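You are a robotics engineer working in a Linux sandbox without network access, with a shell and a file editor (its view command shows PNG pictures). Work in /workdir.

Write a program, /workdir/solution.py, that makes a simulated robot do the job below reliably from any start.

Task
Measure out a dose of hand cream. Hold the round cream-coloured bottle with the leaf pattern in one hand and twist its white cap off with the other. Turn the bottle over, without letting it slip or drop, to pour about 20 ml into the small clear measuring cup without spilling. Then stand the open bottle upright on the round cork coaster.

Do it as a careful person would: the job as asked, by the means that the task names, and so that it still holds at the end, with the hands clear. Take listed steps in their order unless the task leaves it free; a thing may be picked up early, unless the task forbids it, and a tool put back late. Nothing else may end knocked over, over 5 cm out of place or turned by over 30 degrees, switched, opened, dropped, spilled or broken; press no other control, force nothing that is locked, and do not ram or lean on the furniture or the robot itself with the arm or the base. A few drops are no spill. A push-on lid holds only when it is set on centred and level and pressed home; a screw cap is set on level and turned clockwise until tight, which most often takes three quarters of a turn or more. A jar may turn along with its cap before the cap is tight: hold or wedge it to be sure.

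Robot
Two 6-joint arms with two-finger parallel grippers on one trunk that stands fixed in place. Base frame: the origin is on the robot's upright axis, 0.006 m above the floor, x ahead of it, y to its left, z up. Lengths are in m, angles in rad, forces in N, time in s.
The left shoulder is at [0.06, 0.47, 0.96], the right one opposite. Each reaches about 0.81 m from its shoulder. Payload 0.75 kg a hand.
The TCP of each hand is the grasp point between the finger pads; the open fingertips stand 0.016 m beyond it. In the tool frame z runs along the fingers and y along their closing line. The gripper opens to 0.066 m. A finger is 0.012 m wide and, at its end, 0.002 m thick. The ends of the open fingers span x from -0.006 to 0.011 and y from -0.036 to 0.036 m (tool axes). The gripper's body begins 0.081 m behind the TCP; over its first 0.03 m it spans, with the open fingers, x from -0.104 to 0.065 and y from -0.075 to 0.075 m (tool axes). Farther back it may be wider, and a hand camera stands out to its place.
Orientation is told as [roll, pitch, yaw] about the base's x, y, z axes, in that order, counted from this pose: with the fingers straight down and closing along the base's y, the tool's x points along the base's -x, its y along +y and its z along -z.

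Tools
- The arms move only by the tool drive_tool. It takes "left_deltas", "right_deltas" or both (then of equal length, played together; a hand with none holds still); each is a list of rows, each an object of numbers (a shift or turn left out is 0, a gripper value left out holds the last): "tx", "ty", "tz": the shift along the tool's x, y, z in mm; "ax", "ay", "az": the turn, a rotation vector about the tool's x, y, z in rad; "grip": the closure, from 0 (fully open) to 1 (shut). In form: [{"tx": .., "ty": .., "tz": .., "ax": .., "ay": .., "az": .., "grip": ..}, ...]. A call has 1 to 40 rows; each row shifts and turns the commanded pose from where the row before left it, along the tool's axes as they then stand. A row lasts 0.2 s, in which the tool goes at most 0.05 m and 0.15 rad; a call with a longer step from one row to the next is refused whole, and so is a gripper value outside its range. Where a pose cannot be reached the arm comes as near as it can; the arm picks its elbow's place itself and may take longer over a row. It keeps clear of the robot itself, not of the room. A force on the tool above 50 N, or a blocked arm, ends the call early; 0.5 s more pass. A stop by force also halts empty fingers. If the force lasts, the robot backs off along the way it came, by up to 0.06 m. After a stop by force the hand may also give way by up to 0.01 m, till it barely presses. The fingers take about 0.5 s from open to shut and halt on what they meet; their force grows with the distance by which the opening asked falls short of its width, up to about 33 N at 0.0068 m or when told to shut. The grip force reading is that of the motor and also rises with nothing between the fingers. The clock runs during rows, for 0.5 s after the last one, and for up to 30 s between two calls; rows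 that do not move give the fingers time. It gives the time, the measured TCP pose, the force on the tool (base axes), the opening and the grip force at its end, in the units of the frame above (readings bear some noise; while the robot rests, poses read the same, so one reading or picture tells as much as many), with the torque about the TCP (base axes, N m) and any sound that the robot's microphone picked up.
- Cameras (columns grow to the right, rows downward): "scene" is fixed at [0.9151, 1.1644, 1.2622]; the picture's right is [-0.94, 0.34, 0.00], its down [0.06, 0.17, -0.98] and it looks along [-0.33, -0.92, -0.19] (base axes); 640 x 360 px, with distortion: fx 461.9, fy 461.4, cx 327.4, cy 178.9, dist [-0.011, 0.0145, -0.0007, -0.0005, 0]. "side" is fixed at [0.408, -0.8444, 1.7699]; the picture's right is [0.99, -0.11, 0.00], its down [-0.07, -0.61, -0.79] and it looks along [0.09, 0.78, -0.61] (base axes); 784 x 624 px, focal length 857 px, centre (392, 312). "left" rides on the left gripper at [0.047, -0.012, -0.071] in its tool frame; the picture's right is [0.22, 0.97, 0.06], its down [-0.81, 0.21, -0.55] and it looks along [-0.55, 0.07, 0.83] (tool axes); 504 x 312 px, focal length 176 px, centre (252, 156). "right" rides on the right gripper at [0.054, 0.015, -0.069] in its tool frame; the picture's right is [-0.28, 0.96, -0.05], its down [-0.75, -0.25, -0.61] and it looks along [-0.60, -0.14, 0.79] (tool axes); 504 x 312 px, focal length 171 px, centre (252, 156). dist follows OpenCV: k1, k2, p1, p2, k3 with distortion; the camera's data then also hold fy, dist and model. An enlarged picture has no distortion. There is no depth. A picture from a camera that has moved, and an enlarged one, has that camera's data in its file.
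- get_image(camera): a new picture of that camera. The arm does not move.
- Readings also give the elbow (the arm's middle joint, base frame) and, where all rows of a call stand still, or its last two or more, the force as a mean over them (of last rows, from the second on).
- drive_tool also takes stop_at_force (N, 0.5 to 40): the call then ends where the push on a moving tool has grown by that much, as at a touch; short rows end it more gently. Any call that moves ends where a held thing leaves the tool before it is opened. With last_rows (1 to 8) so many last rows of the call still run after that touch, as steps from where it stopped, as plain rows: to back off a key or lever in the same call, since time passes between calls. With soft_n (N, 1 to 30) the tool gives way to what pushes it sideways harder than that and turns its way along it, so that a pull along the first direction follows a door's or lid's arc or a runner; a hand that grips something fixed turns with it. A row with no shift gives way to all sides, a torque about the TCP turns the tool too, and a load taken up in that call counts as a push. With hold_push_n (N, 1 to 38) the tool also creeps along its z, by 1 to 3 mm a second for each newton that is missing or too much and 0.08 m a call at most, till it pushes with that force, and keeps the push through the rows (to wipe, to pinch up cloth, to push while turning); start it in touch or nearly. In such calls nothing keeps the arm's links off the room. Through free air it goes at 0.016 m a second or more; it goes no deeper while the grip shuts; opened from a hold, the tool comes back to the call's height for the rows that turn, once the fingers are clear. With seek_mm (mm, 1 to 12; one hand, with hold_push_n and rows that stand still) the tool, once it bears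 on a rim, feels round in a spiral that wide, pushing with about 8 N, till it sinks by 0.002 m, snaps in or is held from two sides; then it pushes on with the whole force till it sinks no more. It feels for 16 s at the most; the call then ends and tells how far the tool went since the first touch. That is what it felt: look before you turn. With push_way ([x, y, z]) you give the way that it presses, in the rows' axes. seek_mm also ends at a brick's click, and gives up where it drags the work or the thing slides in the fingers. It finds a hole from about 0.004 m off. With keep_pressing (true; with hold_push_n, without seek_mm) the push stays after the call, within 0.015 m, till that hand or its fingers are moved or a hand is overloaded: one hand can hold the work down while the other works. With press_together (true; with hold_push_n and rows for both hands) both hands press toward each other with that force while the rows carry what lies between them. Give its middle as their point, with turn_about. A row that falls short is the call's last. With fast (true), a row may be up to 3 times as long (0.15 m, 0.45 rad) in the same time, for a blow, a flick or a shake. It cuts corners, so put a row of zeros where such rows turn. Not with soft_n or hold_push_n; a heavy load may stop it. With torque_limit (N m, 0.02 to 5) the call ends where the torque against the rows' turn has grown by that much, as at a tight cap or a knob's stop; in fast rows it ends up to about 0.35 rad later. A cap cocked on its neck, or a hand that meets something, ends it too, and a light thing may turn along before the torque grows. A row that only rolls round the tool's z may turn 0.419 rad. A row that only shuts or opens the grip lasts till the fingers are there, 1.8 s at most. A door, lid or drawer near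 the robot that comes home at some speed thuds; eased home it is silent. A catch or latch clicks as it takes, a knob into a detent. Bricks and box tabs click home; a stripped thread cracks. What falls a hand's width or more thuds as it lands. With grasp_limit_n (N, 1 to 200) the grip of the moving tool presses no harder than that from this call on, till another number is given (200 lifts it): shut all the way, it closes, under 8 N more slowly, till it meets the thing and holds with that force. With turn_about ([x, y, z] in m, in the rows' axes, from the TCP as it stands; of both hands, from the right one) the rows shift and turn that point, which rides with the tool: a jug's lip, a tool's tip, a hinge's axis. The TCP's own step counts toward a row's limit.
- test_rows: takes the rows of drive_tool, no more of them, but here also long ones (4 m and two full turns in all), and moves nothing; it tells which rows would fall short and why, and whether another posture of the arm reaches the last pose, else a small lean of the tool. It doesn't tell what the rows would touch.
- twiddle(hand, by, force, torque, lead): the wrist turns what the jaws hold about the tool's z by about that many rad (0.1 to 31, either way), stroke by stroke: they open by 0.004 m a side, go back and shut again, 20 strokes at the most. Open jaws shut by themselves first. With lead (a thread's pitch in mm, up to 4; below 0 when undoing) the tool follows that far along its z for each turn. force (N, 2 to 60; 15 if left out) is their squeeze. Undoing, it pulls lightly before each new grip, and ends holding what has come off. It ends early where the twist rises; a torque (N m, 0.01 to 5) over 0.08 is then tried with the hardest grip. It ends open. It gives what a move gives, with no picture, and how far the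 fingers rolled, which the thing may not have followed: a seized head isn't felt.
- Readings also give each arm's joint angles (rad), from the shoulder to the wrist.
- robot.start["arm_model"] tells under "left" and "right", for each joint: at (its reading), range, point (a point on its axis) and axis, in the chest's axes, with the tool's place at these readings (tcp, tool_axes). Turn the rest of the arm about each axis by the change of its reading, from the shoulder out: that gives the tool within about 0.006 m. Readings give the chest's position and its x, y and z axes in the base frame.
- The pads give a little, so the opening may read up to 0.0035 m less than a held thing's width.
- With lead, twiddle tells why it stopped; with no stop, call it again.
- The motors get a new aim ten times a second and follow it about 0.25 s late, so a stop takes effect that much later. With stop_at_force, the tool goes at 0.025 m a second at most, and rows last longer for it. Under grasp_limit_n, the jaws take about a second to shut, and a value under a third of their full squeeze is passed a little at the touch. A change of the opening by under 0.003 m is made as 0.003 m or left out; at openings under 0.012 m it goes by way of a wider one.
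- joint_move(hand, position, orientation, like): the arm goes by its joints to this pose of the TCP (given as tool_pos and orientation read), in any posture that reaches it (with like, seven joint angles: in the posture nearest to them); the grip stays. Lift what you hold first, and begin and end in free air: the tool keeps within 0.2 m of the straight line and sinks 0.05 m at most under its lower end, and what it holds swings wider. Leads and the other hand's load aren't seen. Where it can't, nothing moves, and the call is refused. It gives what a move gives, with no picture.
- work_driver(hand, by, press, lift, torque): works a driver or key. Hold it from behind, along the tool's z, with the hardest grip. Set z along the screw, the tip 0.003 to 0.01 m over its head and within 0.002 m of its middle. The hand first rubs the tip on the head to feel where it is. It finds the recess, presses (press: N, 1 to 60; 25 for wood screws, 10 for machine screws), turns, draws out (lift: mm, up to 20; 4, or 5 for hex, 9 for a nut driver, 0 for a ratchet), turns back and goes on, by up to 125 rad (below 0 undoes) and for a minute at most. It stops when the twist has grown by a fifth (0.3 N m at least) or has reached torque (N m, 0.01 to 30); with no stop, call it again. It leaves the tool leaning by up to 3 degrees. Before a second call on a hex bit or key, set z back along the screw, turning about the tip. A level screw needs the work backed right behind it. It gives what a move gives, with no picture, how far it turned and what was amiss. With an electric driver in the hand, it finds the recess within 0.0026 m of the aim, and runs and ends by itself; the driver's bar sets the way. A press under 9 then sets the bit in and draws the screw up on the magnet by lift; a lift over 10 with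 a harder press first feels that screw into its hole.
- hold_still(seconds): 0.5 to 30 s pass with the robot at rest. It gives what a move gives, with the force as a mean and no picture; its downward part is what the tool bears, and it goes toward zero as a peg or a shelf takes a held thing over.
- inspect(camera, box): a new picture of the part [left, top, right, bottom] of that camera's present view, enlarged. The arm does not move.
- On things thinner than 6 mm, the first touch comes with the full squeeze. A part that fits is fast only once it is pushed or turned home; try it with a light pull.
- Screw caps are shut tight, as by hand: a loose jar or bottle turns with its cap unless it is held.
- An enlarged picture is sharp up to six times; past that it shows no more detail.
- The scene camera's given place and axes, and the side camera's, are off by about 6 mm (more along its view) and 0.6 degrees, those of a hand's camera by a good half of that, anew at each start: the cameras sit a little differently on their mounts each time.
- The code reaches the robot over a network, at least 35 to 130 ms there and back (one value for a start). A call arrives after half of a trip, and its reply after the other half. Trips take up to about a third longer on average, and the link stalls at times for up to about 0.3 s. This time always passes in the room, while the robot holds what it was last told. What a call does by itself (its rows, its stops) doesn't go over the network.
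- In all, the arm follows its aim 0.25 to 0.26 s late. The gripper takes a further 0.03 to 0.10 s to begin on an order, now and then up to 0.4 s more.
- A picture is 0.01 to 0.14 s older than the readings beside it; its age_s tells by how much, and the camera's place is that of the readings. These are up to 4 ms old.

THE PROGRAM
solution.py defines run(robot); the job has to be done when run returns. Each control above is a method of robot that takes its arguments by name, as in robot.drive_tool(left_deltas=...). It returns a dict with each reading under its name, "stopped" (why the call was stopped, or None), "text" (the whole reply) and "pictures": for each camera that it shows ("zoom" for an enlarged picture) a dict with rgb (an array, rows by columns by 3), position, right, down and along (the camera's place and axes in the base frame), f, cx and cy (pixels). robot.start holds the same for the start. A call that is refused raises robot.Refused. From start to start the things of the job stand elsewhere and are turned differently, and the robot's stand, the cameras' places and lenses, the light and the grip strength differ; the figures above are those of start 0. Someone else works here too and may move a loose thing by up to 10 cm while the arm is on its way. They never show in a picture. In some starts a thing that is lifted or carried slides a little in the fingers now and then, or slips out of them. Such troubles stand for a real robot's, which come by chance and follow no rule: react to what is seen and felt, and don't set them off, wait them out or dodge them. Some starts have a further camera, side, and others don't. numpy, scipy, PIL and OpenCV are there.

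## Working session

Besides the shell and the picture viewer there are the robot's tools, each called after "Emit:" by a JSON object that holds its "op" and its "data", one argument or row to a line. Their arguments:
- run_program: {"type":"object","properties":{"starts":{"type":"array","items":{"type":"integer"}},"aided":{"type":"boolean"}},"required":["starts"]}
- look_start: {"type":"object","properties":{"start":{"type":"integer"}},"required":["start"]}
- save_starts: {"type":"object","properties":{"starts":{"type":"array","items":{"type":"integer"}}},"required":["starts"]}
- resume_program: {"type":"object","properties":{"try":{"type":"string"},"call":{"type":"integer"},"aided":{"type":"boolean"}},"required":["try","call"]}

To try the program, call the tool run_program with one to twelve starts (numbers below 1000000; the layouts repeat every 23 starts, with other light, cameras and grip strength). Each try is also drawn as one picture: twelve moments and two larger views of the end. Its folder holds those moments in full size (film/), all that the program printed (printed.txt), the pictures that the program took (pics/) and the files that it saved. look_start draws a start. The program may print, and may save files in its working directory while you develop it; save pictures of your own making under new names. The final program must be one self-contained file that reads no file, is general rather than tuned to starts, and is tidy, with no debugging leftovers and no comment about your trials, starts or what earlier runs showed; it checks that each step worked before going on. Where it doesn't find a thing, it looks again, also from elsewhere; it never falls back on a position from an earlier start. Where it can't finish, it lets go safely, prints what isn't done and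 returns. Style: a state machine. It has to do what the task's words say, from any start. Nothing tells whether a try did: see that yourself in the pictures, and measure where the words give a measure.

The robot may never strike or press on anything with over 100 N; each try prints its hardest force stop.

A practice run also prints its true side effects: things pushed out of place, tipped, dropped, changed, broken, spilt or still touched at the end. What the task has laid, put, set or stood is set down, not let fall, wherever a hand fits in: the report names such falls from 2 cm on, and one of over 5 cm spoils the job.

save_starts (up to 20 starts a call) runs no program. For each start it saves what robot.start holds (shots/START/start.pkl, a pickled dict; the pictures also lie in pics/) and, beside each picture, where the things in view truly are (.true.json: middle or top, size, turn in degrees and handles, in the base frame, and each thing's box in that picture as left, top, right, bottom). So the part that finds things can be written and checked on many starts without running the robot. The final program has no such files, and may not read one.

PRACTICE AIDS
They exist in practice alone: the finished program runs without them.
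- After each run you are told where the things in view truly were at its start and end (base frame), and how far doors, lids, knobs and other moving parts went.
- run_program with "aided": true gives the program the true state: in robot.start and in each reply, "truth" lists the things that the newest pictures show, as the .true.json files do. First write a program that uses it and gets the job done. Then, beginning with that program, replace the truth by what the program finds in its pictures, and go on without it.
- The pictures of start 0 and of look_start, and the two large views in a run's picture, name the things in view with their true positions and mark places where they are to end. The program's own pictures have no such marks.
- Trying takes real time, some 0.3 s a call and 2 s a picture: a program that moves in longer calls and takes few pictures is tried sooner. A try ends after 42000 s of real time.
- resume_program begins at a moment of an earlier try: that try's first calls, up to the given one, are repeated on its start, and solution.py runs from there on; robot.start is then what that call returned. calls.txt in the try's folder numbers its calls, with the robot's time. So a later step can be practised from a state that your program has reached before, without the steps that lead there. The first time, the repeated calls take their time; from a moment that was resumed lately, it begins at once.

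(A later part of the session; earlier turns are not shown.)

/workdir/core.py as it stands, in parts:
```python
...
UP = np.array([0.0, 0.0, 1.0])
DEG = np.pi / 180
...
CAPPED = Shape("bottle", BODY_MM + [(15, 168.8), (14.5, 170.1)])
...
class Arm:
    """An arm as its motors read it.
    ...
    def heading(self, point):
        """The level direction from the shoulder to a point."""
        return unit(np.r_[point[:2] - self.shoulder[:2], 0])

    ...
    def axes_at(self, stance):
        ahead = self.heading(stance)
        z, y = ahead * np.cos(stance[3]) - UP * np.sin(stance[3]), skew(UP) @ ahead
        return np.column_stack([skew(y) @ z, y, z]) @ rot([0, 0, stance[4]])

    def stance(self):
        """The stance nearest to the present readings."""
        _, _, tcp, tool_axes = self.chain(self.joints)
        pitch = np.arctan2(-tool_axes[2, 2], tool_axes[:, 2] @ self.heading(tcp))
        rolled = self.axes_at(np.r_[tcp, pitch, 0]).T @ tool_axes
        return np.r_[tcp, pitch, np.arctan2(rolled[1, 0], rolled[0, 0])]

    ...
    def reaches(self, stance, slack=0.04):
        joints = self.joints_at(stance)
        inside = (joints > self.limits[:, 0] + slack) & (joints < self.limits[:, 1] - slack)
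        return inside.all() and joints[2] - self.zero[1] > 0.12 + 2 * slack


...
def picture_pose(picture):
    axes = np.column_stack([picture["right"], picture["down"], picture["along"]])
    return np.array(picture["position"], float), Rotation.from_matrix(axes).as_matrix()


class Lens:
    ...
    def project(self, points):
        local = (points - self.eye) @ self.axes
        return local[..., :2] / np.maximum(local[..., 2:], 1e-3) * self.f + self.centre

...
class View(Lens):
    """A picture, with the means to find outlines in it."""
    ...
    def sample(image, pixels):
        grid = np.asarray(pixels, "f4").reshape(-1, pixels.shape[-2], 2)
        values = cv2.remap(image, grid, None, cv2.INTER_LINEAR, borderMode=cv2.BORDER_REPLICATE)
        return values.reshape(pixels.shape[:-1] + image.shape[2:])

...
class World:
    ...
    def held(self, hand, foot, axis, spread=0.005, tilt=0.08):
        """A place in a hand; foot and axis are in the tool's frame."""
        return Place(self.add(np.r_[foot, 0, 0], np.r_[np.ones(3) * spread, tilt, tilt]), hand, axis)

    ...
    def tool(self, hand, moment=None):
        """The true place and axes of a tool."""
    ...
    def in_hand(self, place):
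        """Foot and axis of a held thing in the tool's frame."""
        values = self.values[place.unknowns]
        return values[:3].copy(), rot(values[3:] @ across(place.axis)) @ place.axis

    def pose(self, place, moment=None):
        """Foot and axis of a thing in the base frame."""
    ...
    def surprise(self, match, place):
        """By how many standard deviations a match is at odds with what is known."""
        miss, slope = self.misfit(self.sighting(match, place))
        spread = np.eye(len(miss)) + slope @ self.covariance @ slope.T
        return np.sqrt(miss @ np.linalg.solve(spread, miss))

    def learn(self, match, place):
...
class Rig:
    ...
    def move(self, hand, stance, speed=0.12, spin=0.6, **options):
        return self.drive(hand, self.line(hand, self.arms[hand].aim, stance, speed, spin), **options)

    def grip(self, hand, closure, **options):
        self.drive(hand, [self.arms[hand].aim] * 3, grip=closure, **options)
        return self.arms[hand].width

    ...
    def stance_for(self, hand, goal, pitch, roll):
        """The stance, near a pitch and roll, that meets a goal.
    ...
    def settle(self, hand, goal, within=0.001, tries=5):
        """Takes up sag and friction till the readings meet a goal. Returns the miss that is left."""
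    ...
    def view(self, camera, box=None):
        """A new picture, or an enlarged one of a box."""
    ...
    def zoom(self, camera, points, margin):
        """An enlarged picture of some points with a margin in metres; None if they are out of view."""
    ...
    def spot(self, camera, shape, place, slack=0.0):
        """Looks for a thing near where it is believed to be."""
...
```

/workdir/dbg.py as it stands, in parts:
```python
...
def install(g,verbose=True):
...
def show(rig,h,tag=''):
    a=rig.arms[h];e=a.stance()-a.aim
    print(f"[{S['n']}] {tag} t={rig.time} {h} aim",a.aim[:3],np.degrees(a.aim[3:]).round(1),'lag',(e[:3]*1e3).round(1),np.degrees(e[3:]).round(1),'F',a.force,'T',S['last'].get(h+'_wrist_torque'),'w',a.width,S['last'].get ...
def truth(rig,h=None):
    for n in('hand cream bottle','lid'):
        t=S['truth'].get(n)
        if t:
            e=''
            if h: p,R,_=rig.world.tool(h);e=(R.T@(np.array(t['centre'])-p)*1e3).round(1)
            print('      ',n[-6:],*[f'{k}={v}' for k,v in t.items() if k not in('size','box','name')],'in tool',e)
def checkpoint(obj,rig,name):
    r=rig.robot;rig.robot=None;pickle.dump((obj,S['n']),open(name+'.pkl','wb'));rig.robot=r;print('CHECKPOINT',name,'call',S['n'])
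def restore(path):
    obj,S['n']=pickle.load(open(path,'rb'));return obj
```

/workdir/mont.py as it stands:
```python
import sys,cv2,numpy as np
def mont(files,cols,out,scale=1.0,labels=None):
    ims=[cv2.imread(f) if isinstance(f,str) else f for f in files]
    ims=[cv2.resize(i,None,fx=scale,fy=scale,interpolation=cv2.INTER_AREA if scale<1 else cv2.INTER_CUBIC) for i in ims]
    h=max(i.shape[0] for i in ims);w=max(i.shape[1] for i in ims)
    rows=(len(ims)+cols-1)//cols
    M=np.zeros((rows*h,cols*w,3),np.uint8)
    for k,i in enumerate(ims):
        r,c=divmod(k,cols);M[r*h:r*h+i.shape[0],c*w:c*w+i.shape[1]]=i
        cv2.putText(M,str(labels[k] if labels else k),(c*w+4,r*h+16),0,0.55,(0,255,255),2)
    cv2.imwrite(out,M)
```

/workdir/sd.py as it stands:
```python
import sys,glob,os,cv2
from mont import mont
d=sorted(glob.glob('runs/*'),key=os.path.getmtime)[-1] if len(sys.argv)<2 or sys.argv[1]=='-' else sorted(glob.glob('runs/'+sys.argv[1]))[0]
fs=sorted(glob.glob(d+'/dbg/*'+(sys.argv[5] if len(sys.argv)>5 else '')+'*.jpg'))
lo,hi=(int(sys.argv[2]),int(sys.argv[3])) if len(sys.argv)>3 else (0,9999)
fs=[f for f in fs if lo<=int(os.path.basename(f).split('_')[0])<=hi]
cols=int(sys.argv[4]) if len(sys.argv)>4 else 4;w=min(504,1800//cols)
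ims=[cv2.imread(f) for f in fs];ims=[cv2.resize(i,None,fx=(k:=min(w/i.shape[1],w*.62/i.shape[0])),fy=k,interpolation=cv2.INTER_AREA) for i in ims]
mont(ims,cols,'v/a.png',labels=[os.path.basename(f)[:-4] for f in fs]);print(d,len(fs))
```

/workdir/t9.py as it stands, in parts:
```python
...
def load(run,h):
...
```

```bash
cd /workdir && cut -c1-230 runs/009_start1/printed.txt | head -62; python3 sd.py 009_start1 0 999 3; ls runs/009_start1/pics
```

```text
go right [ 0.4532  0.0113  0.9974  0.4957 -0.495 ] True
[-0.0002 -0.0014 -0.0033]
[63]  t=48.5 right aim [0.4539 0.0139 1.0106] [ 26.5 -28.6] lag [-0.3 -1.3 -9.9] [1.2 0.1] F [-1.3 -0.4  2.1] T [-0.27, 0.14, 0.0] w 0.0547 30.2 q [-0.08  0.07 -0.41]
       bottle centre=[0.455, 0.011, 1.003] yaw=-4.0 tilt=28 foot_top_z=[0.909, 1.097] in tool [-1.  -1.9 -2.3]
       lid centre=[0.43, 0.038, 1.073] yaw=-4.0 tilt=28 foot_top_z=[1.056, 1.09] in tool [-75.1  -2.2 -30. ]
   [64] spot left bottle share 0.78 seen 0.78 surprise 0.7 doubt 5.3 moved [ 2.2 -0.1  2.3]
   [65] spot scene bottle share 0.73 seen 0.73 surprise 3.5 doubt 1.9 moved [  7.3 -22.3  -8.2]
go left [ 0.3976  0.0658  1.1511  1.052  -0.    ] True
[66]  t=51.2 left aim [0.3957 0.068  1.1658] [57.9 -0.1] lag [-0.7 -1.1 -8.5] [ 0.8 -0.1] F [-13.2  16.3 -15.2] T [-0.24, -0.19, 0.05] w 0.066 0.1 q [0.   1.34 0.  ]
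   [67] spot left bottle share 0.72 seen 0.72 surprise 1.5 doubt 2.9 moved [-0.2  1.9 -0.9]
       bottle centre=[0.455, 0.011, 1.003] yaw=-4.0 tilt=28 foot_top_z=[0.909, 1.097] in tool [  3.9  -1.1 168. ]
       lid centre=[0.43, 0.039, 1.073] yaw=-4.0 tilt=28 foot_top_z=[1.056, 1.09] in tool [ 1.7  0.7 88.6]
go left [0.401  0.0629 1.1423 1.0597 1.3963] True
[68]  t=54.5 left aim [0.4016 0.0639 1.1506] [59.8 80.1] lag [-1.  -0.6 -8.5] [ 1.3 -0.5] F [-15.   15.7 -14.5] T [0.02, -0.07, 0.04] w 0.066 0.0 q [ 0.    1.37 -1.39]
   [69] spot left bottle share 0.85 seen 0.85 surprise 2.6 doubt 1.3 moved [ 2.3 -2.1 -5.6]
       bottle centre=[0.455, 0.011, 1.003] yaw=-4.0 tilt=28 foot_top_z=[0.909, 1.097] in tool [ -2.9   4.  153.3]
       lid centre=[0.43, 0.039, 1.073] yaw=-4.0 tilt=28 foot_top_z=[1.056, 1.09] in tool [-0.9  3.5 73.9]
go left [0.4071 0.0564 1.1279 1.0636 2.8798] True
near 0.06 3 [ 0.0004 -0.0014 -0.0031 -0.0018  0.    ]
[74]  t=61.1 left aim [0.4065 0.0559 1.1364] [ 59.8 165.4] lag [ 0.4  1.6 -5.8] [ 1.4 -0. ] F [-7.5 10.  -4.9] T [0.27, 0.23, -0.02] w 0.066 0.1 q [-0.    1.34 -2.89]
       bottle centre=[0.455, 0.011, 1.003] yaw=-4.0 tilt=28 foot_top_z=[0.909, 1.097] in tool [  1.6   3.8 138.8]
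       lid centre=[0.43, 0.039, 1.073] yaw=-4.0 tilt=28 foot_top_z=[1.056, 1.09] in tool [ 1.1  1.5 59.4]
   [75] spot left bottle share 0.68 seen 0.68 surprise 0.8 doubt 1.0 moved [ 0.2  0.8 -0.6]
near 0.035 3 [0.0007 0.0015 0.0012 0.0031 0.    ]
[79]  t=65.1 left aim [0.4165 0.0501 1.1087] [ 60.7 165.4] lag [-1.4 -1.4 -7. ] [0.9 0. ] F [-10.2  11.9  -7.5] T [-0.25, -0.13, -0.05] w 0.066 0.0 q [-0.    1.27 -2.89]
       bottle centre=[0.455, 0.011, 1.003] yaw=-4.0 tilt=28 foot_top_z=[0.909, 1.097] in tool [  5.4   3.7 107.7]
       lid centre=[0.43, 0.039, 1.073] yaw=-4.0 tilt=28 foot_top_z=[1.056, 1.09] in tool [ 4.4  1.2 28.3]
   [80] spot left bottle share 0.78 seen 0.78 surprise 1.3 doubt 1.0 moved [-0.5  0.6  1.4]
near 0.009 3 [-0.0004 -0.0089 -0.0074  0.0085 -0.    ]
[84]  t=70.1 left aim [0.4265 0.0202 1.0669] [ 61.7 165.4] lag [14.5 18.1 12.2] [-1.   0.4] F [-12.8  31.1   2. ] T [-1.23, 0.37, -0.57] w 0.0641 0.1 q [-0.02  1.21 -2.88]
       bottle centre=[0.467, -0.001, 0.99] yaw=-6.0 tilt=27 foot_top_z=[0.896, 1.084] in tool [-1.1 15.3 94.5]
       lid centre=[0.445, 0.028, 1.061] yaw=-6.0 tilt=27 foot_top_z=[1.044, 1.077] in tool [ 1.7  8.8 15.1]
   [85] spot left bottle share 0.75 seen 0.75 surprise 0.6 doubt 0.7 moved [-0.5  0.1  0.8]
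   [86] spot right bottle share 0.78 seen 0.58 surprise 3.5 doubt 1.3 moved [1.9 5.4 1.2]
CHECKPOINT cap call 88
[89]  t=71.9 left aim [0.4265 0.0202 1.0669] [ 61.7 165.4] lag [ 5.5  6.3 -0.3] [0.1 0.3] F [-2.64  8.4   5.07] T [0.44, -0.16, 0.29] w 0.0278 30.7 q [-0.01  1.21 -2.89]
[89]  t=71.9 right aim [0.4539 0.0139 1.0106] [ 26.5 -28.6] lag [  3.2  -5.8 -23.3] [2.6 0.7] F [-3.52 -7.78 -4.44] T [0.27, -0.11, -0.05] w 0.0547 30.1 q [-0.01  0.07 -0.47]
       bottle centre=[0.458, 0.006, 0.989] yaw=-4.0 tilt=26 foot_top_z=[0.896, 1.083] in tool [-3.2  0.9 79.5]
       lid centre=[0.432, 0.029, 1.061] yaw=-4.0 tilt=26 foot_top_z=[1.044, 1.077] in tool [-1.4  2.4 -0.4]
[90]  t=74.3 left aim [0.4264 0.0203 1.0673] [ 61.7 110.4] lag [ 7.6  8.7 -1.1] [0.5 1.1] F [-6.9 17.1  1.1] T [-0.48, -0.28, -0.25] w 0.0278 30.7 q [-0.01  1.22 -1.94]
[90]  t=74.3 right aim [0.4539 0.0139 1.0106] [ 26.5 -28.6] lag [  4.   -6.7 -23.4] [2.6 1.6] F [-3.6 -9.  -3.5] T [0.71, 0.22, 0.36] w 0.0547 30.2 q [-0.01  0.07 -0.46]
       bottle centre=[0.459, 0.005, 0.989] yaw=-5.0 tilt=26 foot_top_z=[0.895, 1.083] in tool [-4.5  1.5 79.9]
       lid centre=[0.433, 0.028, 1.061] yaw=47.0 tilt=26 foot_top_z=[1.047, 1.075] in tool [-4.7  3.4  0. ]
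[91]  t=76.7 left aim [0.4262 0.0205 1.0677] [61.7 55.4] lag [ 4.   5.2 -2.2] [0.5 0.9] F [-0.3  3.   7.4] T [0.21, -0.19, 0.03] w 0.0278 30.9 q [-0.01  1.22 -0.98]
[91]  t=76.7 right aim [0.4539 0.0139 1.0106] [ 26.5 -28.6] lag [  4.6  -7.1 -23.5] [2.7 2.1] F [-3.4 -7.2 -4.5] T [0.4, 0.41, 0.08] w 0.0547 29.6 q [-0.01  0.08 -0.45]
       bottle centre=[0.46, 0.004, 0.989] yaw=-6.0 tilt=25 foot_top_z=[0.896, 1.082] in tool [ 0.3  1.4 80.1]
       lid centre=[0.432, 0.023, 1.062] yaw=100.0 tilt=24 foot_top_z=[1.046, 1.078] in tool [-6.4  1.7 -0.1]
[92]  t=79.0 left aim [0.4261 0.0207 1.0681] [61.7  0.4] lag [ 5.8  7.7 -3.9] [0.9 1.4] F [-0.3  7.8  5.5] T [-0.23, 0.03, -0.34] w 0.0276 30.3 q [-0.01  1.23 -0.02]
[92]  t=79.0 right aim [0.4539 0.0139 1.0106] [ 26.5 -28.6] lag [ 10.3 -11.7 -23.1] [2.5 3. ] F [ -2.9 -10.5  -4.1] T [1.09, 0.47, 0.41] w 0.0554 30.7 q [-0.    0.07 -0.44]
       bottle centre=[0.464, 0.0, 0.99] yaw=-8.0 tilt=28 foot_top_z=[0.897, 1.084] in tool [-8.7 -1.3 80.9]
       lid centre=[0.436, 0.027, 1.062] yaw=159.0 tilt=28 foot_top_z=[1.046, 1.078] in tool [-5.8 -1.5 -0.9]
[93]  t=81.4 left aim [0.426  0.0208 1.0685] [ 61.7 -54.6] lag [ 5.5  6.  -2.7] [0.6 6.3] F [-0.8 12.3  3.3] T [-1.76, -0.73, -2.06] w 0.0276 30.8 q [-0.01  1.23  0.85]
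[93]  t=81.4 right aim [0.4539 0.0139 1.0106] [ 26.5 -28.6] lag [  9.3 -11.1 -23.3] [2.6 5. ] F [ -2.4 -12.   -3.5] T [2.65, 1.19, 2.47] w 0.0559 30.4 q [ 0.    0.08 -0.41]
       bottle centre=[0.463, 0.001, 0.99] yaw=-9.0 tilt=27 foot_top_z=[0.896, 1.084] in tool [-3.3 -4.2 81.4]
       lid centre=[0.438, 0.028, 1.063] yaw=-152.0 tilt=27 foot_top_z=[1.047, 1.079] in tool [-4.7 -2.6 -0.3]
[94] STOPPED drive_tool stopped in row 5 (left hand): the arm was blocked (hand on the other arm); the commanded pose is now the measured one
[94]  t=82.9 left aim [0.4334 0.0268 1.0662] [ 61.9 -62.1] lag [0. 0. 0.] [0. 0.] F [  9.7 -11.4   8. ] T [0.28, 0.22, 0.05] w 0.0278 30.7 q [-0.01  1.22  1.09]
[94]  t=82.9 right aim [0.4539 0.0139 1.0106] [ 26.5 -28.6] lag [ 13.  -13.9 -23.3] [2.6 9.9] F [-1.7 -3.1 -3.3] T [0.42, -0.19, -0.07] w 0.0578 31.6 q [ 0.01  0.08 -0.34]
       bottle centre=[0.467, -0.001, 0.991] yaw=-8.0 tilt=29 foot_top_z=[0.897, 1.084] in tool [-3.3 -6.9 82.2]
       lid centre=[0.44, 0.029, 1.062] yaw=-141.0 tilt=29 foot_top_z=[1.048, 1.077] in tool [-3.8 -2.1  0.6]
[95]  t=85.3 left aim [0.4333 0.027  1.0666] [  61.9 -117.1] lag [ 0.   0.2 -0.2] [0.1 1. ] F [-7.5  9.4 -4.9] T [-0.23, -0.24, -0.08] w 0.0278 31.0 q [-0.02  1.22  2.03]
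[95]  t=85.3 right aim [0.4539 0.0139 1.0106] [ 26.5 -28.6] lag [ 11.1 -12.9 -24.3] [2.9 8.7] F [-0.5  0.2 -1.7] T [0.09, -0.29, 0.06] w 0.0576 31.2 q [-0.03  0.08 -0.31]
runs/009_start1 8
068_zoom.json
068_zoom.png
072_zoom.json
072_zoom.png
073_zoom.json
073_zoom.png
076_zoom.json
076_zoom.png
079_zoom.json
079_zoom.png
086_zoom.json
086_zoom.png
092_zoom.json
092_zoom.png
098_zoom.json
098_zoom.png
099_zoom.json
099_zoom.png
100_zoom.json
100_zoom.png
101_zoom.json
101_zoom.png
111_zoom.json
111_zoom.png
112_zoom.json
112_zoom.png
117_zoom.json
117_zoom.png
118_zoom.json
118_zoom.png
119_left.json
119_left.png
120_right.json
120_right.png
```

View /workdir/v/a.png

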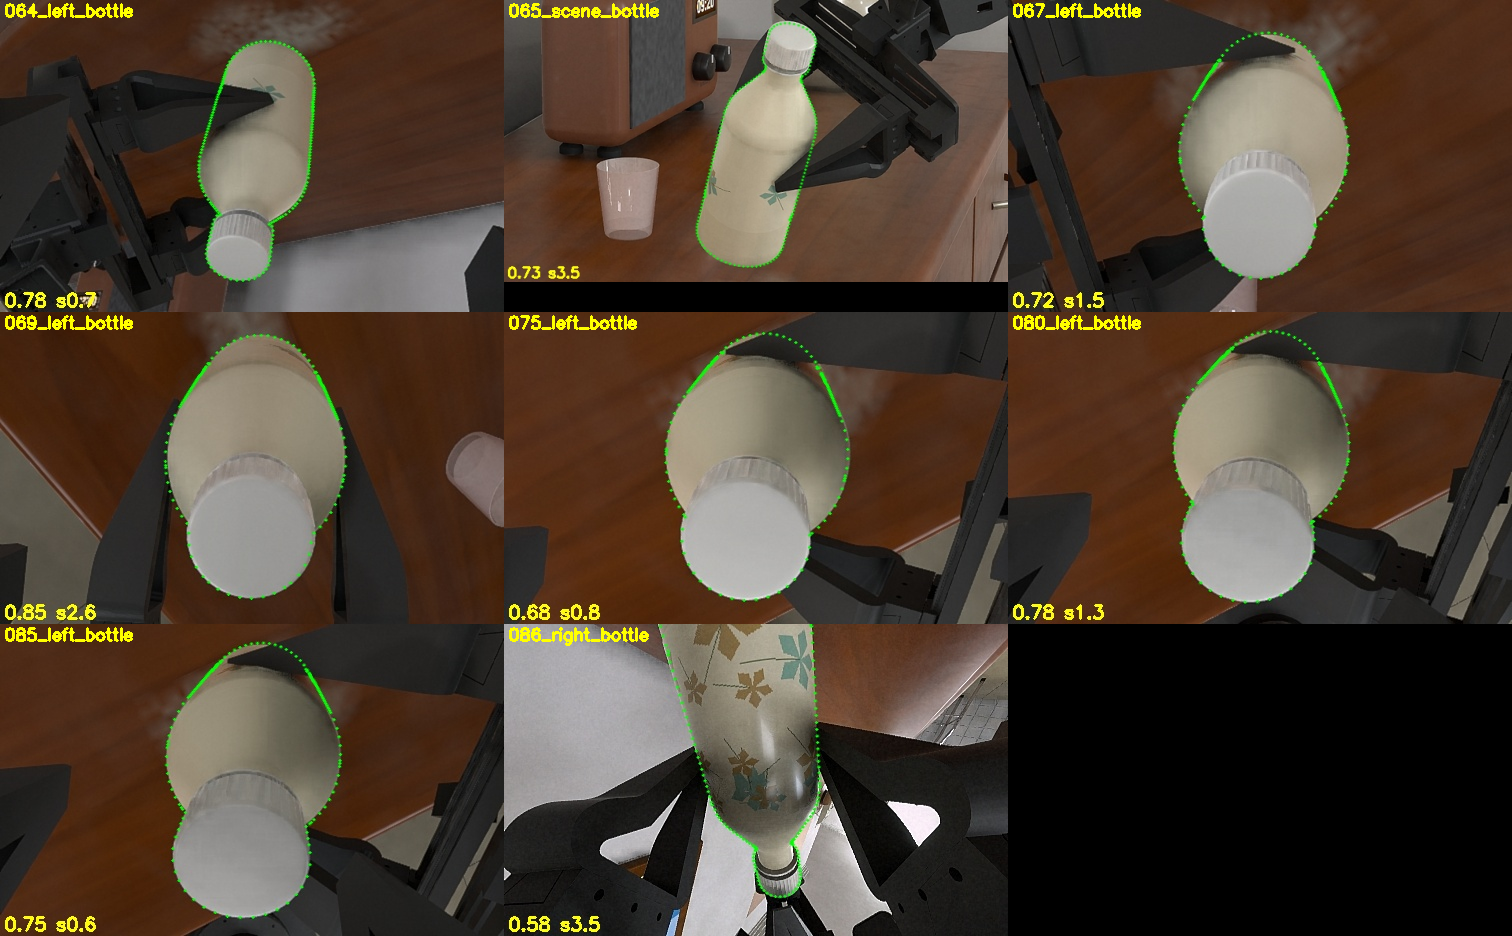

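```bash
cd /workdir && cat mont.py && cat > sp.py <<'E'
import sys,glob,os,cv2
from mont import mont
d=sorted(glob.glob('runs/*'),key=os.path.getmtime)[-1] if sys.argv[1]=='-' else sorted(glob.glob('runs/'+sys.argv[1]+'*'))[0]
cols=int(sys.argv[2]);w=min(784,1700//cols)
fs=[]
for a in sys.argv[3:]:
    lo,hi=(a.split('-')*2)[:2]
    for n in range(int(lo),int(hi)+1): fs+=sorted(glob.glob(f'{d}/pics/{n:03d}_*.png'))
ims=[cv2.imread(f) for f in fs];ims=[cv2.resize(i,None,fx=(k:=min(w/i.shape[1],w*.66/i.shape[0])),fy=k,interpolation=cv2.INTER_CUBIC) for i in ims]
mont(ims,cols,'v/a.png',labels=[os.path.basename(f)[:-4] for f in fs]);print(d,len(fs))
E
python3 sp.py 009 3 100 101 111 112 117-120
```

```text
import sys,cv2,numpy as np
def mont(files,cols,out,scale=1.0,labels=None):
    ims=[cv2.imread(f) if isinstance(f,str) else f for f in files]
    ims=[cv2.resize(i,None,fx=scale,fy=scale,interpolation=cv2.INTER_AREA if scale<1 else cv2.INTER_CUBIC) for i in ims]
    h=max(i.shape[0] for i in ims);w=max(i.shape[1] for i in ims)
    rows=(len(ims)+cols-1)//cols
    M=np.zeros((rows*h,cols*w,3),np.uint8)
    for k,i in enumerate(ims):
        r,c=divmod(k,cols);M[r*h:r*h+i.shape[0],c*w:c*w+i.shape[1]]=i
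        cv2.putText(M,str(labels[k] if labels else k),(c*w+4,r*h+16),0,0.55,(0,255,255),2)
    cv2.imwrite(out,M)
runs/009_start1 8
```

View /workdir/v/a.png

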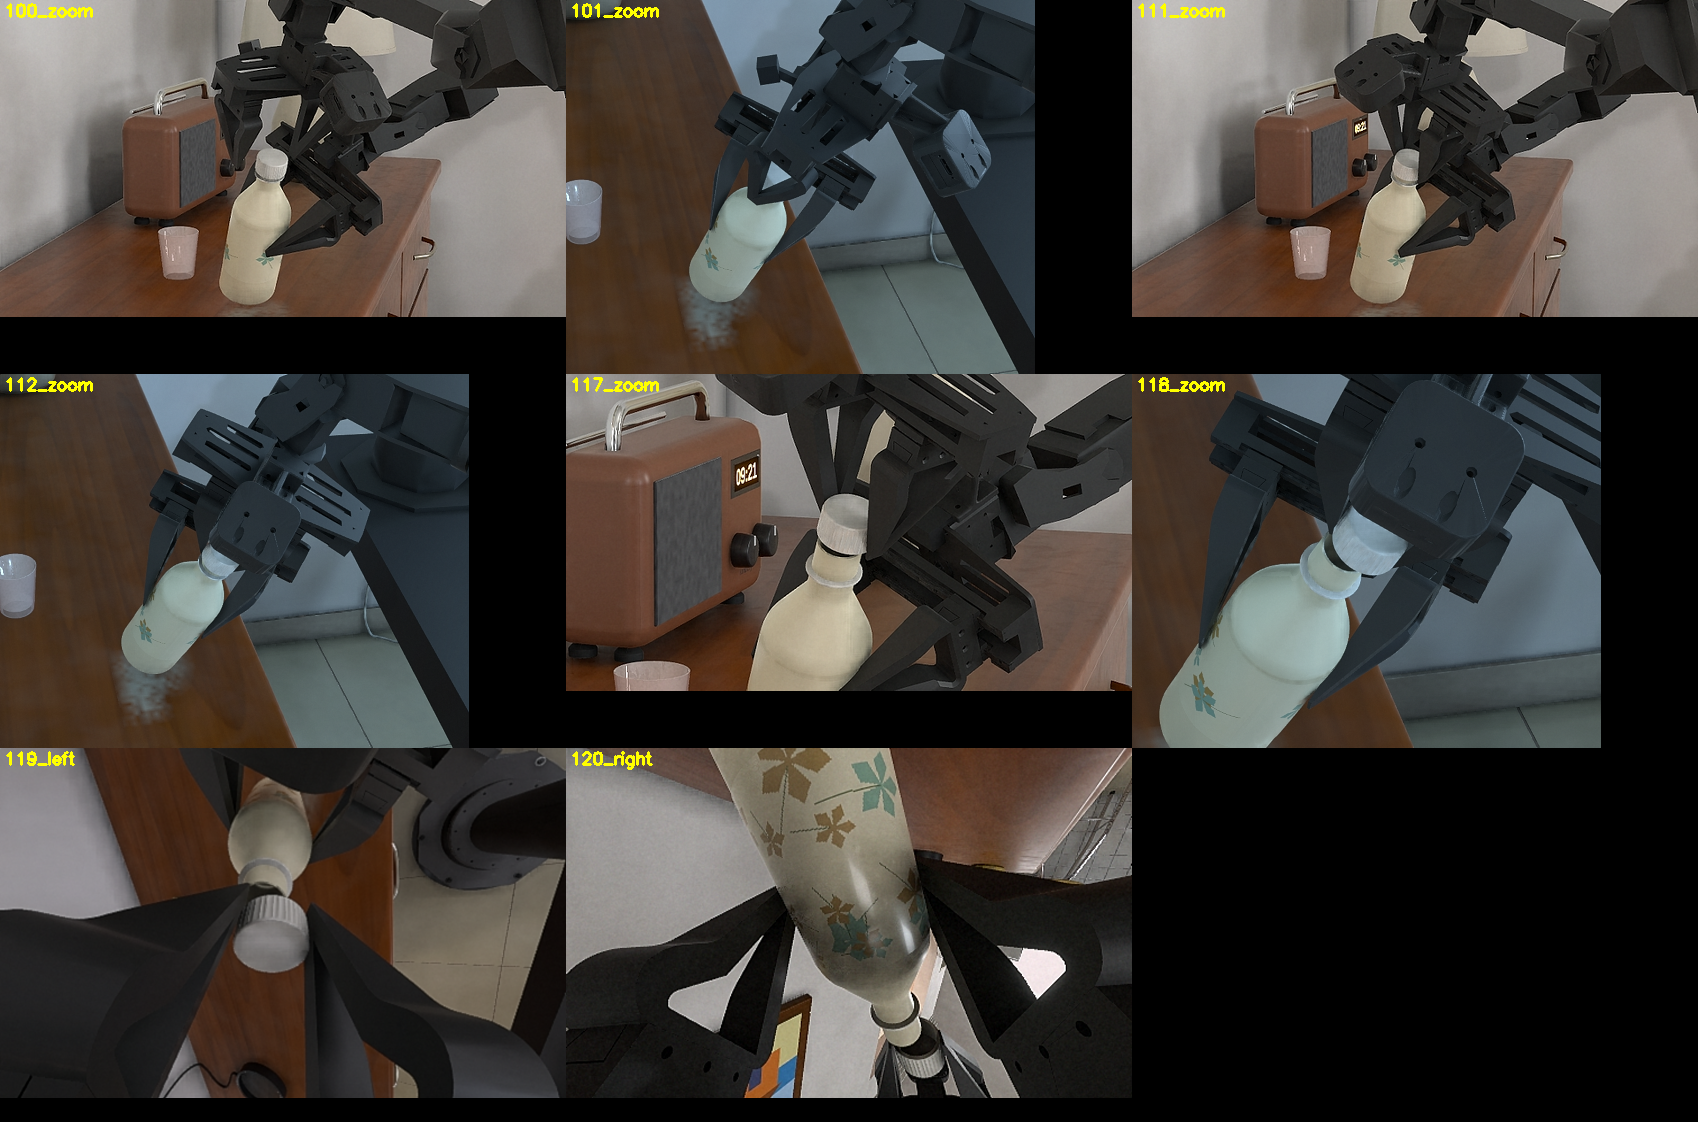

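```bash
cd /workdir && python3 - <<'E'
import numpy as np,pickle
from core import *
np.set_printoptions(precision=1,suppress=True,linewidth=200)
d=np.loadtxt('runs/009_start1/joints.txt')
last={}
for r in d:
    h=r[1];aim=r[3:9];q=r[9:15]
    print(int(r[0]),int(h),'dq',(q-last.get(h,q))*1e3,'lag',(aim-q)*1e3,r[15:]);last[h]=q
s=pickle.load(open('shots/1/start.pkl','rb'))
a=Arm('right',s);print(np.round(a.limits,2).tolist(),a.zero.round(3).tolist())
for z in(.96,1.0,1.05,1.1,1.2):
  for p in(0,8,15,25,40,60,75,90):
    ok=[r for r in np.arange(.1,.85,.005) if a.reaches(np.r_[a.shoulder[:2]+[r,0],z,p*DEG,0])]
    print(z,p,'%.3f-%.3f'%(ok[0],ok[-1]) if ok else None,end=' | ')
  print()
E
```

```text
61 1 dq [0. 0. 0. 0. 0. 0.] lag [  1.4 -26.  -17.3  -5.2  -3.9  -0.7] [-5.4 -7.8 -6.3]
62 1 dq [  3.    0.6  -1.4 -19.8   2.1  13.7] lag [  1.6  -8.6 -10.   14.6 -10.3 -17.8] [-4.9 -4.8  1. ]
63 1 dq [  3.6  20.    0.6 -68.5  -8.7  69.4] lag [ -1.1 -10.4  -5.4  83.1  -6.  -84.6] [-1.3 -0.4  2.1]
66 0 dq [0. 0. 0. 0. 0. 0.] lag [ -1.7  -1.8 -22.2  -2.3   9.5  -0.4] [-13.2  16.3 -15.2]
68 0 dq [   -3.6    43.9   -27.1    -0.8    24.3 -1392.7] lag [ -1.6  -7.5 -10.7  -1.5  -4.2  -6.4] [-15.   15.7 -14.5]
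70 0 dq [   -2.4    22.      4.8    -0.1   -40.1 -1490.7] lag [-0.7 -8.1  3.4 -1.4 -7.1 -5.1] [ 0.9 -1.4  5.5]
71 0 dq [  0.8   0.7  22.9  -1.5 -15.8   0.2] lag [-0.3 -9.7 -7.3  0.1  6.4 -5.3] [ 5.4 -6.5  9.1]
72 0 dq [ 0.1 -1.3  3.   0.1  9.9 -6.4] lag [  0.5  -9.2 -19.9   0.    9.    1.1] [ -8.2  11.2 -10.7]
73 0 dq [  0.4  -0.5 -23.1  -1.   16.4   1.4] lag [ 1.  -7.7 -9.8  1.  -3.5 -0.3] [-13.9  18.4 -14. ]
74 0 dq [-0.3  2.8 -3.7  0.6  2.5 -0.1] lag [  2.3 -10.1   3.5   0.4 -17.5  -0.2] [-7.5 10.  -4.9]
76 0 dq [  1.7  18.8  37.6  -2.  -72.4  -0.2] lag [ -0.3  -5.4   6.5   2.4 -12.8   0. ] [ 3.  -3.   9.1]
77 0 dq [  0.3   6.4  10.1  -1.3 -11.2   2.3] lag [-2.6 -4.9  3.3  3.7 -4.2 -2.3] [ 1.5 -2.2  7.4]
78 0 dq [-0.1  1.2  3.1  1.6 -0.1 -2.6] lag [-4.4 -4.6 -2.2  2.1  3.3  0.3] [ 0.  -1.9  4.3]
79 0 dq [-2.5  3.5 -0.5  0.3 11.4  0.5] lag [-4.3 -7.5 -7.1  1.8 -0.5 -0.2] [-10.2  11.9  -7.5]
81 0 dq [-10.7  20.1   0.5  -0.6 -44.3  -1.8] lag [  4.1   0.6   9.1   2.4 -12.8   1.6] [ 0.7  0.1 10. ]
82 0 dq [ -6.8  18.    7.4   0.5 -14.6  -2. ] lag [ 15.2  16.2 -16.6   1.9   3.2   3.6] [-10.7  19.3   0.8]
83 0 dq [ -0.4  24.7 -30.8  -5.9   6.8   6.9] lag [24.7 14.9 -2.7  7.8 -5.8 -3.3] [-13.1  26.2  -0.8]
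84 0 dq [ -0.3  16.1 -19.5  -8.   -1.4  -0.1] lag [ 34.2  28.5 -11.3  15.8   1.8  -3.2] [-12.8  31.1   2. ]
89 0 dq [24.1 23.1 -2.2  3.2 -0.9 -1.9] lag [10.1  5.4 -9.1 12.6  2.7 -1.3] [-2.6  8.4  5.1]
90 0 dq [ -5.5   2.2  -4.1   0.1   8.4 945.9] lag [15.6  2.4 -5.2 12.5 -4.8 12.7] [-6.9 17.1  1.1]
91 0 dq [  8.    1.1   0.3   2.5   0.1 961.8] lag [ 7.6  0.6 -5.6 10.  -4.1 10.8] [-0.3  3.   7.4]
92 0 dq [ -4.4   0.9   0.5  -2.3   5.7 953.5] lag [12.  -1.1 -6.2 12.3 -8.9 17.3] [-0.3  7.8  5.5]
93 0 dq [  1.3   0.   -3.5   3.2  -2.3 873.1] lag [ 10.7  -1.8  -2.9   9.1  -5.7 104.1] [-0.8 12.3  3.3]
94 0 dq [ -0.9   1.   -1.   -5.1  -6.3 242.4] lag [ 11.6  -3.6  -2.   14.2   1.5 821.6] [  9.7 -11.4   8. ]
95 0 dq [  0.   -0.5  -0.3  -1.3   1.9 943.1] lag [-4.8 -0.6  0.8 15.5 -1.8  8.5] [-7.5  9.4 -4.9]
98 0 dq [ 1.4 -2.  -0.3  0.5 17.   6. ] lag [ -6.2 -17.5  -3.9  15.    5.1   2.5] [-0.5  0.1 -4.8]
99 0 dq [-0.1 -8.2 -7.8  0.1 27.5  1.5] lag [ -6.1 -26.9  -3.5  14.9   2.6   1. ] [ 3.2 -3.4 -6.7]
100 0 dq [ -0.1 -17.9  -3.5  -2.6  28.1   0. ] lag [ -6.  -25.4  -9.7  17.5   0.6   1. ] [ 1.7 -1.9 -8. ]
[[-3.05, 3.05], [-1.82, 1.22], [0.03, 3.11], [-3.05, 3.05], [-1.83, 2.2], [-3.05, 3.05]] [-0.196, 0.196, 0.0]
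0.96 0 0.285-0.790 | 0.96 8 0.280-0.795 | 0.96 15 0.260-0.790 | 0.96 25 0.165-0.775 | 0.96 40 0.120-0.740 | 0.96 60 0.100-0.675 | 0.96 75 0.100-0.620 | 0.96 90 0.100-0.565 | 
1.0 0 0.275-0.795 | 1.0 8 0.245-0.795 | 1.0 15 0.175-0.785 | 1.0 25 0.150-0.770 | 1.0 40 0.100-0.730 | 1.0 60 0.100-0.660 | 1.0 75 0.100-0.605 | 1.0 90 0.100-0.550 | 
1.05 0 0.180-0.795 | 1.05 8 0.170-0.785 | 1.05 15 0.155-0.775 | 1.05 25 0.120-0.755 | 1.05 40 0.100-0.710 | 1.05 60 0.100-0.640 | 1.05 75 0.100-0.580 | 1.05 90 0.100-0.525 | 
1.1 0 0.160-0.785 | 1.1 8 0.140-0.775 | 1.1 15 0.120-0.760 | 1.1 25 0.100-0.740 | 1.1 40 0.100-0.690 | 1.1 60 0.100-0.615 | 1.1 75 0.100-0.550 | 1.1 90 0.100-0.495 | 
1.2 0 0.100-0.750 | 1.2 8 0.100-0.735 | 1.2 15 0.100-0.720 | 1.2 25 0.100-0.685 | 1.2 40 0.100-0.630 | 1.2 60 0.100-0.535 | 1.2 75 0.100-0.470 | 1.2 90 0.115-0.385 | 
```

```bash
cd /workdir && cat > top.py <<'E'
import pickle,json,os,sys,numpy as np,cv2
from core import *
from mont import mont
def load(s):
    d=pickle.load(open(f'shots/{s}/start.pkl','rb'));t={}
    for c in d['pictures']:
        t.update({x['name']:x for x in json.load(open(f'shots/{s}/pics/000_{c}.true.json'))['things']})
    return d,t
if __name__=='__main__':
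    best={}
    for s in sorted(map(int,os.listdir('shots'))):
        d,t=load(s);p=d['pictures']['side']['position'];best.setdefault(s%23,[]).append((np.hypot(p[0]-.65,p[1]*.5),s))
    ims=[];lab=[]
    for l in sorted(best):
        s=min(best[l])[1];d,t=load(s);p=d['pictures']['side'];v=View(p,*picture_pose(p));z=t['cork coaster']['centre'][2]-.002
        X,Y=np.meshgrid(np.arange(.95,.25,-.004),np.arange(.8,-.85,-.004),indexing='ij')
        im=v.sample(v.rgb,v.project(np.dstack([X,Y,X*0+z])))[...,::-1].copy()
        for y in(.47,-.47): cv2.circle(im,(int((.8-y)/.004),int((.95-.06)/.004)),int(.785/.004),(0,255,0),1)
        ims.append(im);lab.append(f'{l}:{s}')
        print(l,*[f"{k[:4]} {t[k]['centre'][0]:.2f},{t[k]['centre'][1]:5.2f} L{np.hypot(t[k]['centre'][0]-.06,t[k]['centre'][1]-.47):.3f} R{np.hypot(t[k]['centre'][0]-.06,t[k]['centre'][1]+.47):.3f} |" for k in('hand cream bottle','measuring cup','cork coaster')])
    mont(ims,4,'v/a.png',labels=lab)
E
python3 top.py
```

```text
0 hand 0.60,-0.02 L0.727 R0.701 | meas 0.71,-0.12 L0.878 R0.736 | cork 0.66, 0.24 L0.644 R0.929 |
1 hand 0.47,-0.03 L0.651 R0.601 | meas 0.62,-0.16 L0.843 R0.640 | cork 0.70, 0.12 L0.734 R0.870 |
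2 hand 0.46,-0.48 L1.034 R0.403 | meas 0.76,-0.51 L1.200 R0.697 | cork 0.56,-0.39 L0.996 R0.504 |
3 hand 0.53, 0.13 L0.579 R0.758 | meas 0.63,-0.15 L0.841 R0.652 | cork 0.74, 0.14 L0.758 R0.914 |
4 hand 0.59,-0.04 L0.736 R0.681 | meas 0.60,-0.16 L0.834 R0.622 | cork 0.67, 0.18 L0.671 R0.887 |
5 hand 0.62,-0.26 L0.923 R0.603 | meas 0.76,-0.37 L1.089 R0.705 | cork 0.60,-0.12 L0.805 R0.642 |
6 hand 0.69, 0.15 L0.703 R0.884 | meas 0.53, 0.14 L0.573 R0.764 | cork 0.68, 0.29 L0.646 R0.977 |
7 hand 0.43,-0.04 L0.636 R0.567 | meas 0.74,-0.20 L0.955 R0.733 | cork 0.55, 0.02 L0.661 R0.690 |
8 hand 0.62, 0.06 L0.694 R0.765 | meas 0.59,-0.27 L0.913 R0.569 | cork 0.58, 0.20 L0.581 R0.849 |
9 hand 0.49, 0.11 L0.557 R0.724 | meas 0.57,-0.04 L0.725 R0.667 | cork 0.69, 0.08 L0.738 R0.831 |
10 hand 0.61,-0.10 L0.793 R0.666 | meas 0.58,-0.37 L0.986 R0.530 | cork 0.52, 0.12 L0.581 R0.746 |
11 hand 0.64,-0.08 L0.796 R0.696 | meas 0.50,-0.13 L0.742 R0.559 | cork 0.70, 0.09 L0.748 R0.848 |
12 hand 0.50, 0.00 L0.647 R0.647 | meas 0.63,-0.03 L0.755 R0.718 | cork 0.58, 0.27 L0.560 R0.902 |
13 hand 0.63,-0.01 L0.744 R0.735 | meas 0.57,-0.21 L0.848 R0.570 | cork 0.72, 0.14 L0.737 R0.897 |
14 hand 0.44, 0.05 L0.568 R0.648 | meas 0.57,-0.25 L0.883 R0.554 | cork 0.67, 0.06 L0.739 R0.810 |
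15 hand 0.48,-0.17 L0.770 R0.513 | meas 0.65,-0.36 L1.014 R0.600 | cork 0.60, 0.06 L0.679 R0.762 |
16 hand 0.62,-0.41 L1.042 R0.567 | meas 0.71,-0.36 L1.052 R0.661 | cork 0.58,-0.19 L0.842 R0.591 |
17 hand 0.60,-0.06 L0.758 R0.680 | meas 0.48,-0.26 L0.846 R0.474 | cork 0.70, 0.12 L0.732 R0.874 |
18 hand 0.50, 0.30 L0.472 R0.886 | meas 0.72, 0.14 L0.738 R0.902 | cork 0.68, 0.33 L0.636 R1.015 |
19 hand 0.41,-0.10 L0.672 R0.511 | meas 0.55,-0.22 L0.843 R0.550 | cork 0.68,-0.05 L0.811 R0.747 |
20 hand 0.67,-0.09 L0.827 R0.722 | meas 0.59,-0.11 L0.789 R0.641 | cork 0.52, 0.10 L0.588 R0.733 |
21 hand 0.57, 0.00 L0.689 R0.693 | meas 0.72,-0.17 L0.920 R0.729 | cork 0.71, 0.16 L0.723 R0.911 |
22 hand 0.53,-0.06 L0.707 R0.626 | meas 0.66,-0.10 L0.826 R0.708 | cork 0.56, 0.06 L0.644 R0.728 |
```

View /workdir/v/a.png

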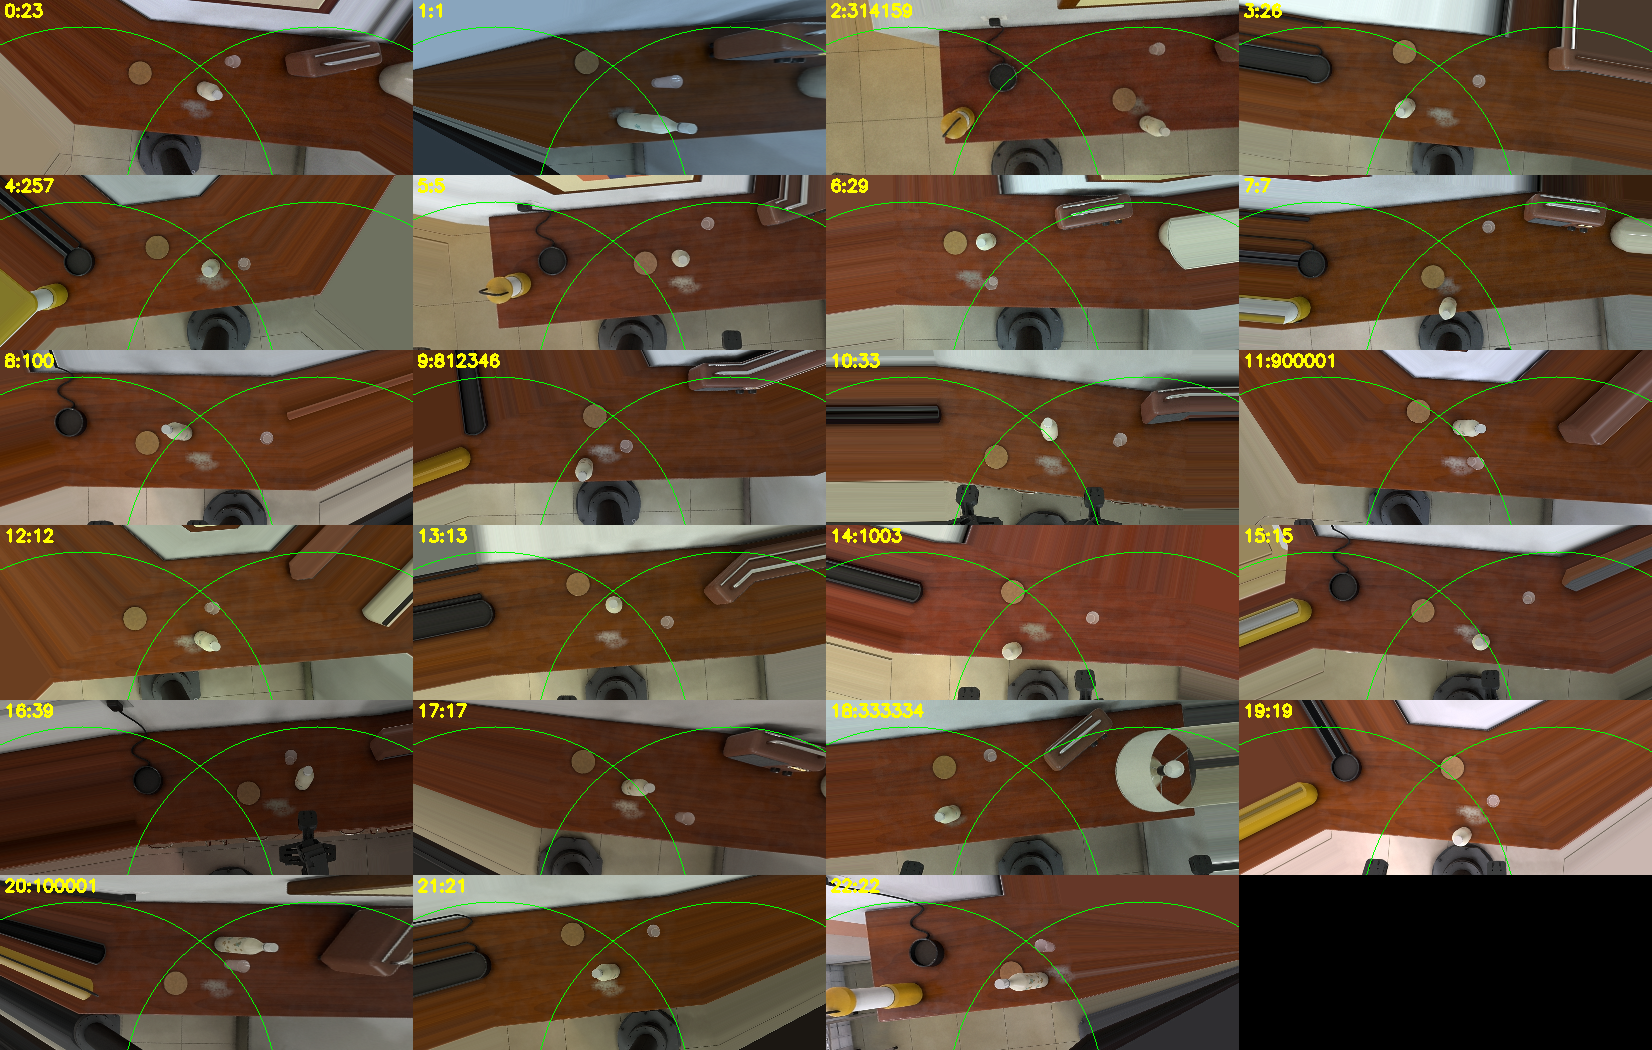

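```bash
cd /workdir && cat > solution.py <<'E'
import sys; sys.path.insert(0,'/workdir')
import core,dbg,time
from core import *
from dbg import show,truth
dbg.install(vars(core))
def run(robot):
    rig,th=dbg.restore('/workdir/runs/008_start1/pre.pkl');rig.robot=robot;W=rig.world
    P,Q='right','left';p,q=rig.arms[P],rig.arms[Q]
    def look(cam,shape,place):
        m=rig.spot(cam,shape,place)
        if m.seen>.5 and m.share>.6 and W.surprise(m,place)<10: W.learn(m,place)
    def go(h,goal,pitch,roll,**k):
        a=rig.arms[h];s=rig.stance_for(h,goal,pitch,roll);t=s+a.aim-a.stance();print('go',h,s,a.reaches(t));rig.move(h,t,**k)
    al=8*DEG;up=np.array([-np.cos(al),0,-np.sin(al)])
    def goal(back): return (np.array([.003,0,back]),W.pose(th['bottle'][1])[0]+UP*.085,up,UP)
    for back in(.06,.035,.02,.003):
        go(P,goal(back),al,0,speed=.04);print(rig.settle(P,goal(back),.002,3));show(rig,P)
    truth(rig,P);rig.grip(P,1);show(rig,P);truth(rig,P)
    t,R,_=W.tool(P);held=W.held(P,R.T@(W.pose(th['bottle'][1])[0]-t),R.T@UP);p.loaded=True
    rig.move(P,p.aim+[0,0,.03,-3*DEG,0],speed=.04);rig.move(P,p.aim+[0,0,.03,0,0],speed=.04);show(rig,P);truth(rig,P)
    M=np.array([.44,.04,W.table+.19]);tilt=28*DEG
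    ax=UP*np.cos(tilt)-q.heading(M)*np.sin(tilt)
    f,u=W.in_hand(held);g=(f+u*.162,M,u,ax)
    go(P,g,20*DEG,0);print(rig.settle(P,g,.006));show(rig,P);truth(rig,P)
    look(Q,CAPPED,held);look('scene',CAPPED,held)
    def goal(back):
        f,u,_=W.pose(held);return (np.array([0,0,back]),f+u*.162,UP,-u)
    go(Q,goal(.085),62*DEG,0);look(Q,CAPPED,held)
    go(Q,goal(.075),62*DEG,80*DEG);look(Q,CAPPED,held)
    go(Q,goal(.06),62*DEG,165*DEG);rig.grip(Q,.25);look(Q,CAPPED,held)
    for back in(.035,.02,.009):
        go(Q,goal(back),62*DEG,165*DEG,speed=.04);print(rig.settle(Q,goal(back),.002,4));show(rig,Q);truth(rig,Q)
    show(rig,P)
    for c in('scene','side'):rig.zoom(c,np.array([M]),.1)
    rig.grip(Q,1);show(rig,Q);show(rig,P);truth(rig,Q)
    for i in range(6):
        rig.move(Q,q.aim+np.r_[-q.axes_at(q.aim)[:,2]*.001,0,-55*DEG]);show(rig,Q);show(rig,P);truth(rig,Q)
        if i in(2,3):rig.zoom('scene',np.array([M]),.1)
    for i in range(3):
        rig.move(Q,q.aim+np.r_[-q.axes_at(q.aim)[:,2]*.02,0,0],speed=.04);show(rig,Q);show(rig,P);truth(rig,Q)
    for c in('scene','side'):rig.zoom(c,np.array([M]),.04)
    rig.view(Q);rig.view(P)
    S=np.array([.52,.24,W.table])
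    def goal(h): return (np.array([0,0,.017]),S+UP*h,UP,-UP)
    for h in(.2,.05,.02,.008,.003):
        go(Q,goal(h),88*DEG,0);print(rig.settle(Q,goal(h),.002,0));show(rig,Q)
    truth(rig,Q);rig.grip(Q,.2);truth(rig,Q)
    go(Q,goal(.12),88*DEG,0);truth(rig,Q);rig.view(Q)
    dbg.checkpoint((rig,th,held),rig,'open')
E
```

```text
(no output)
```

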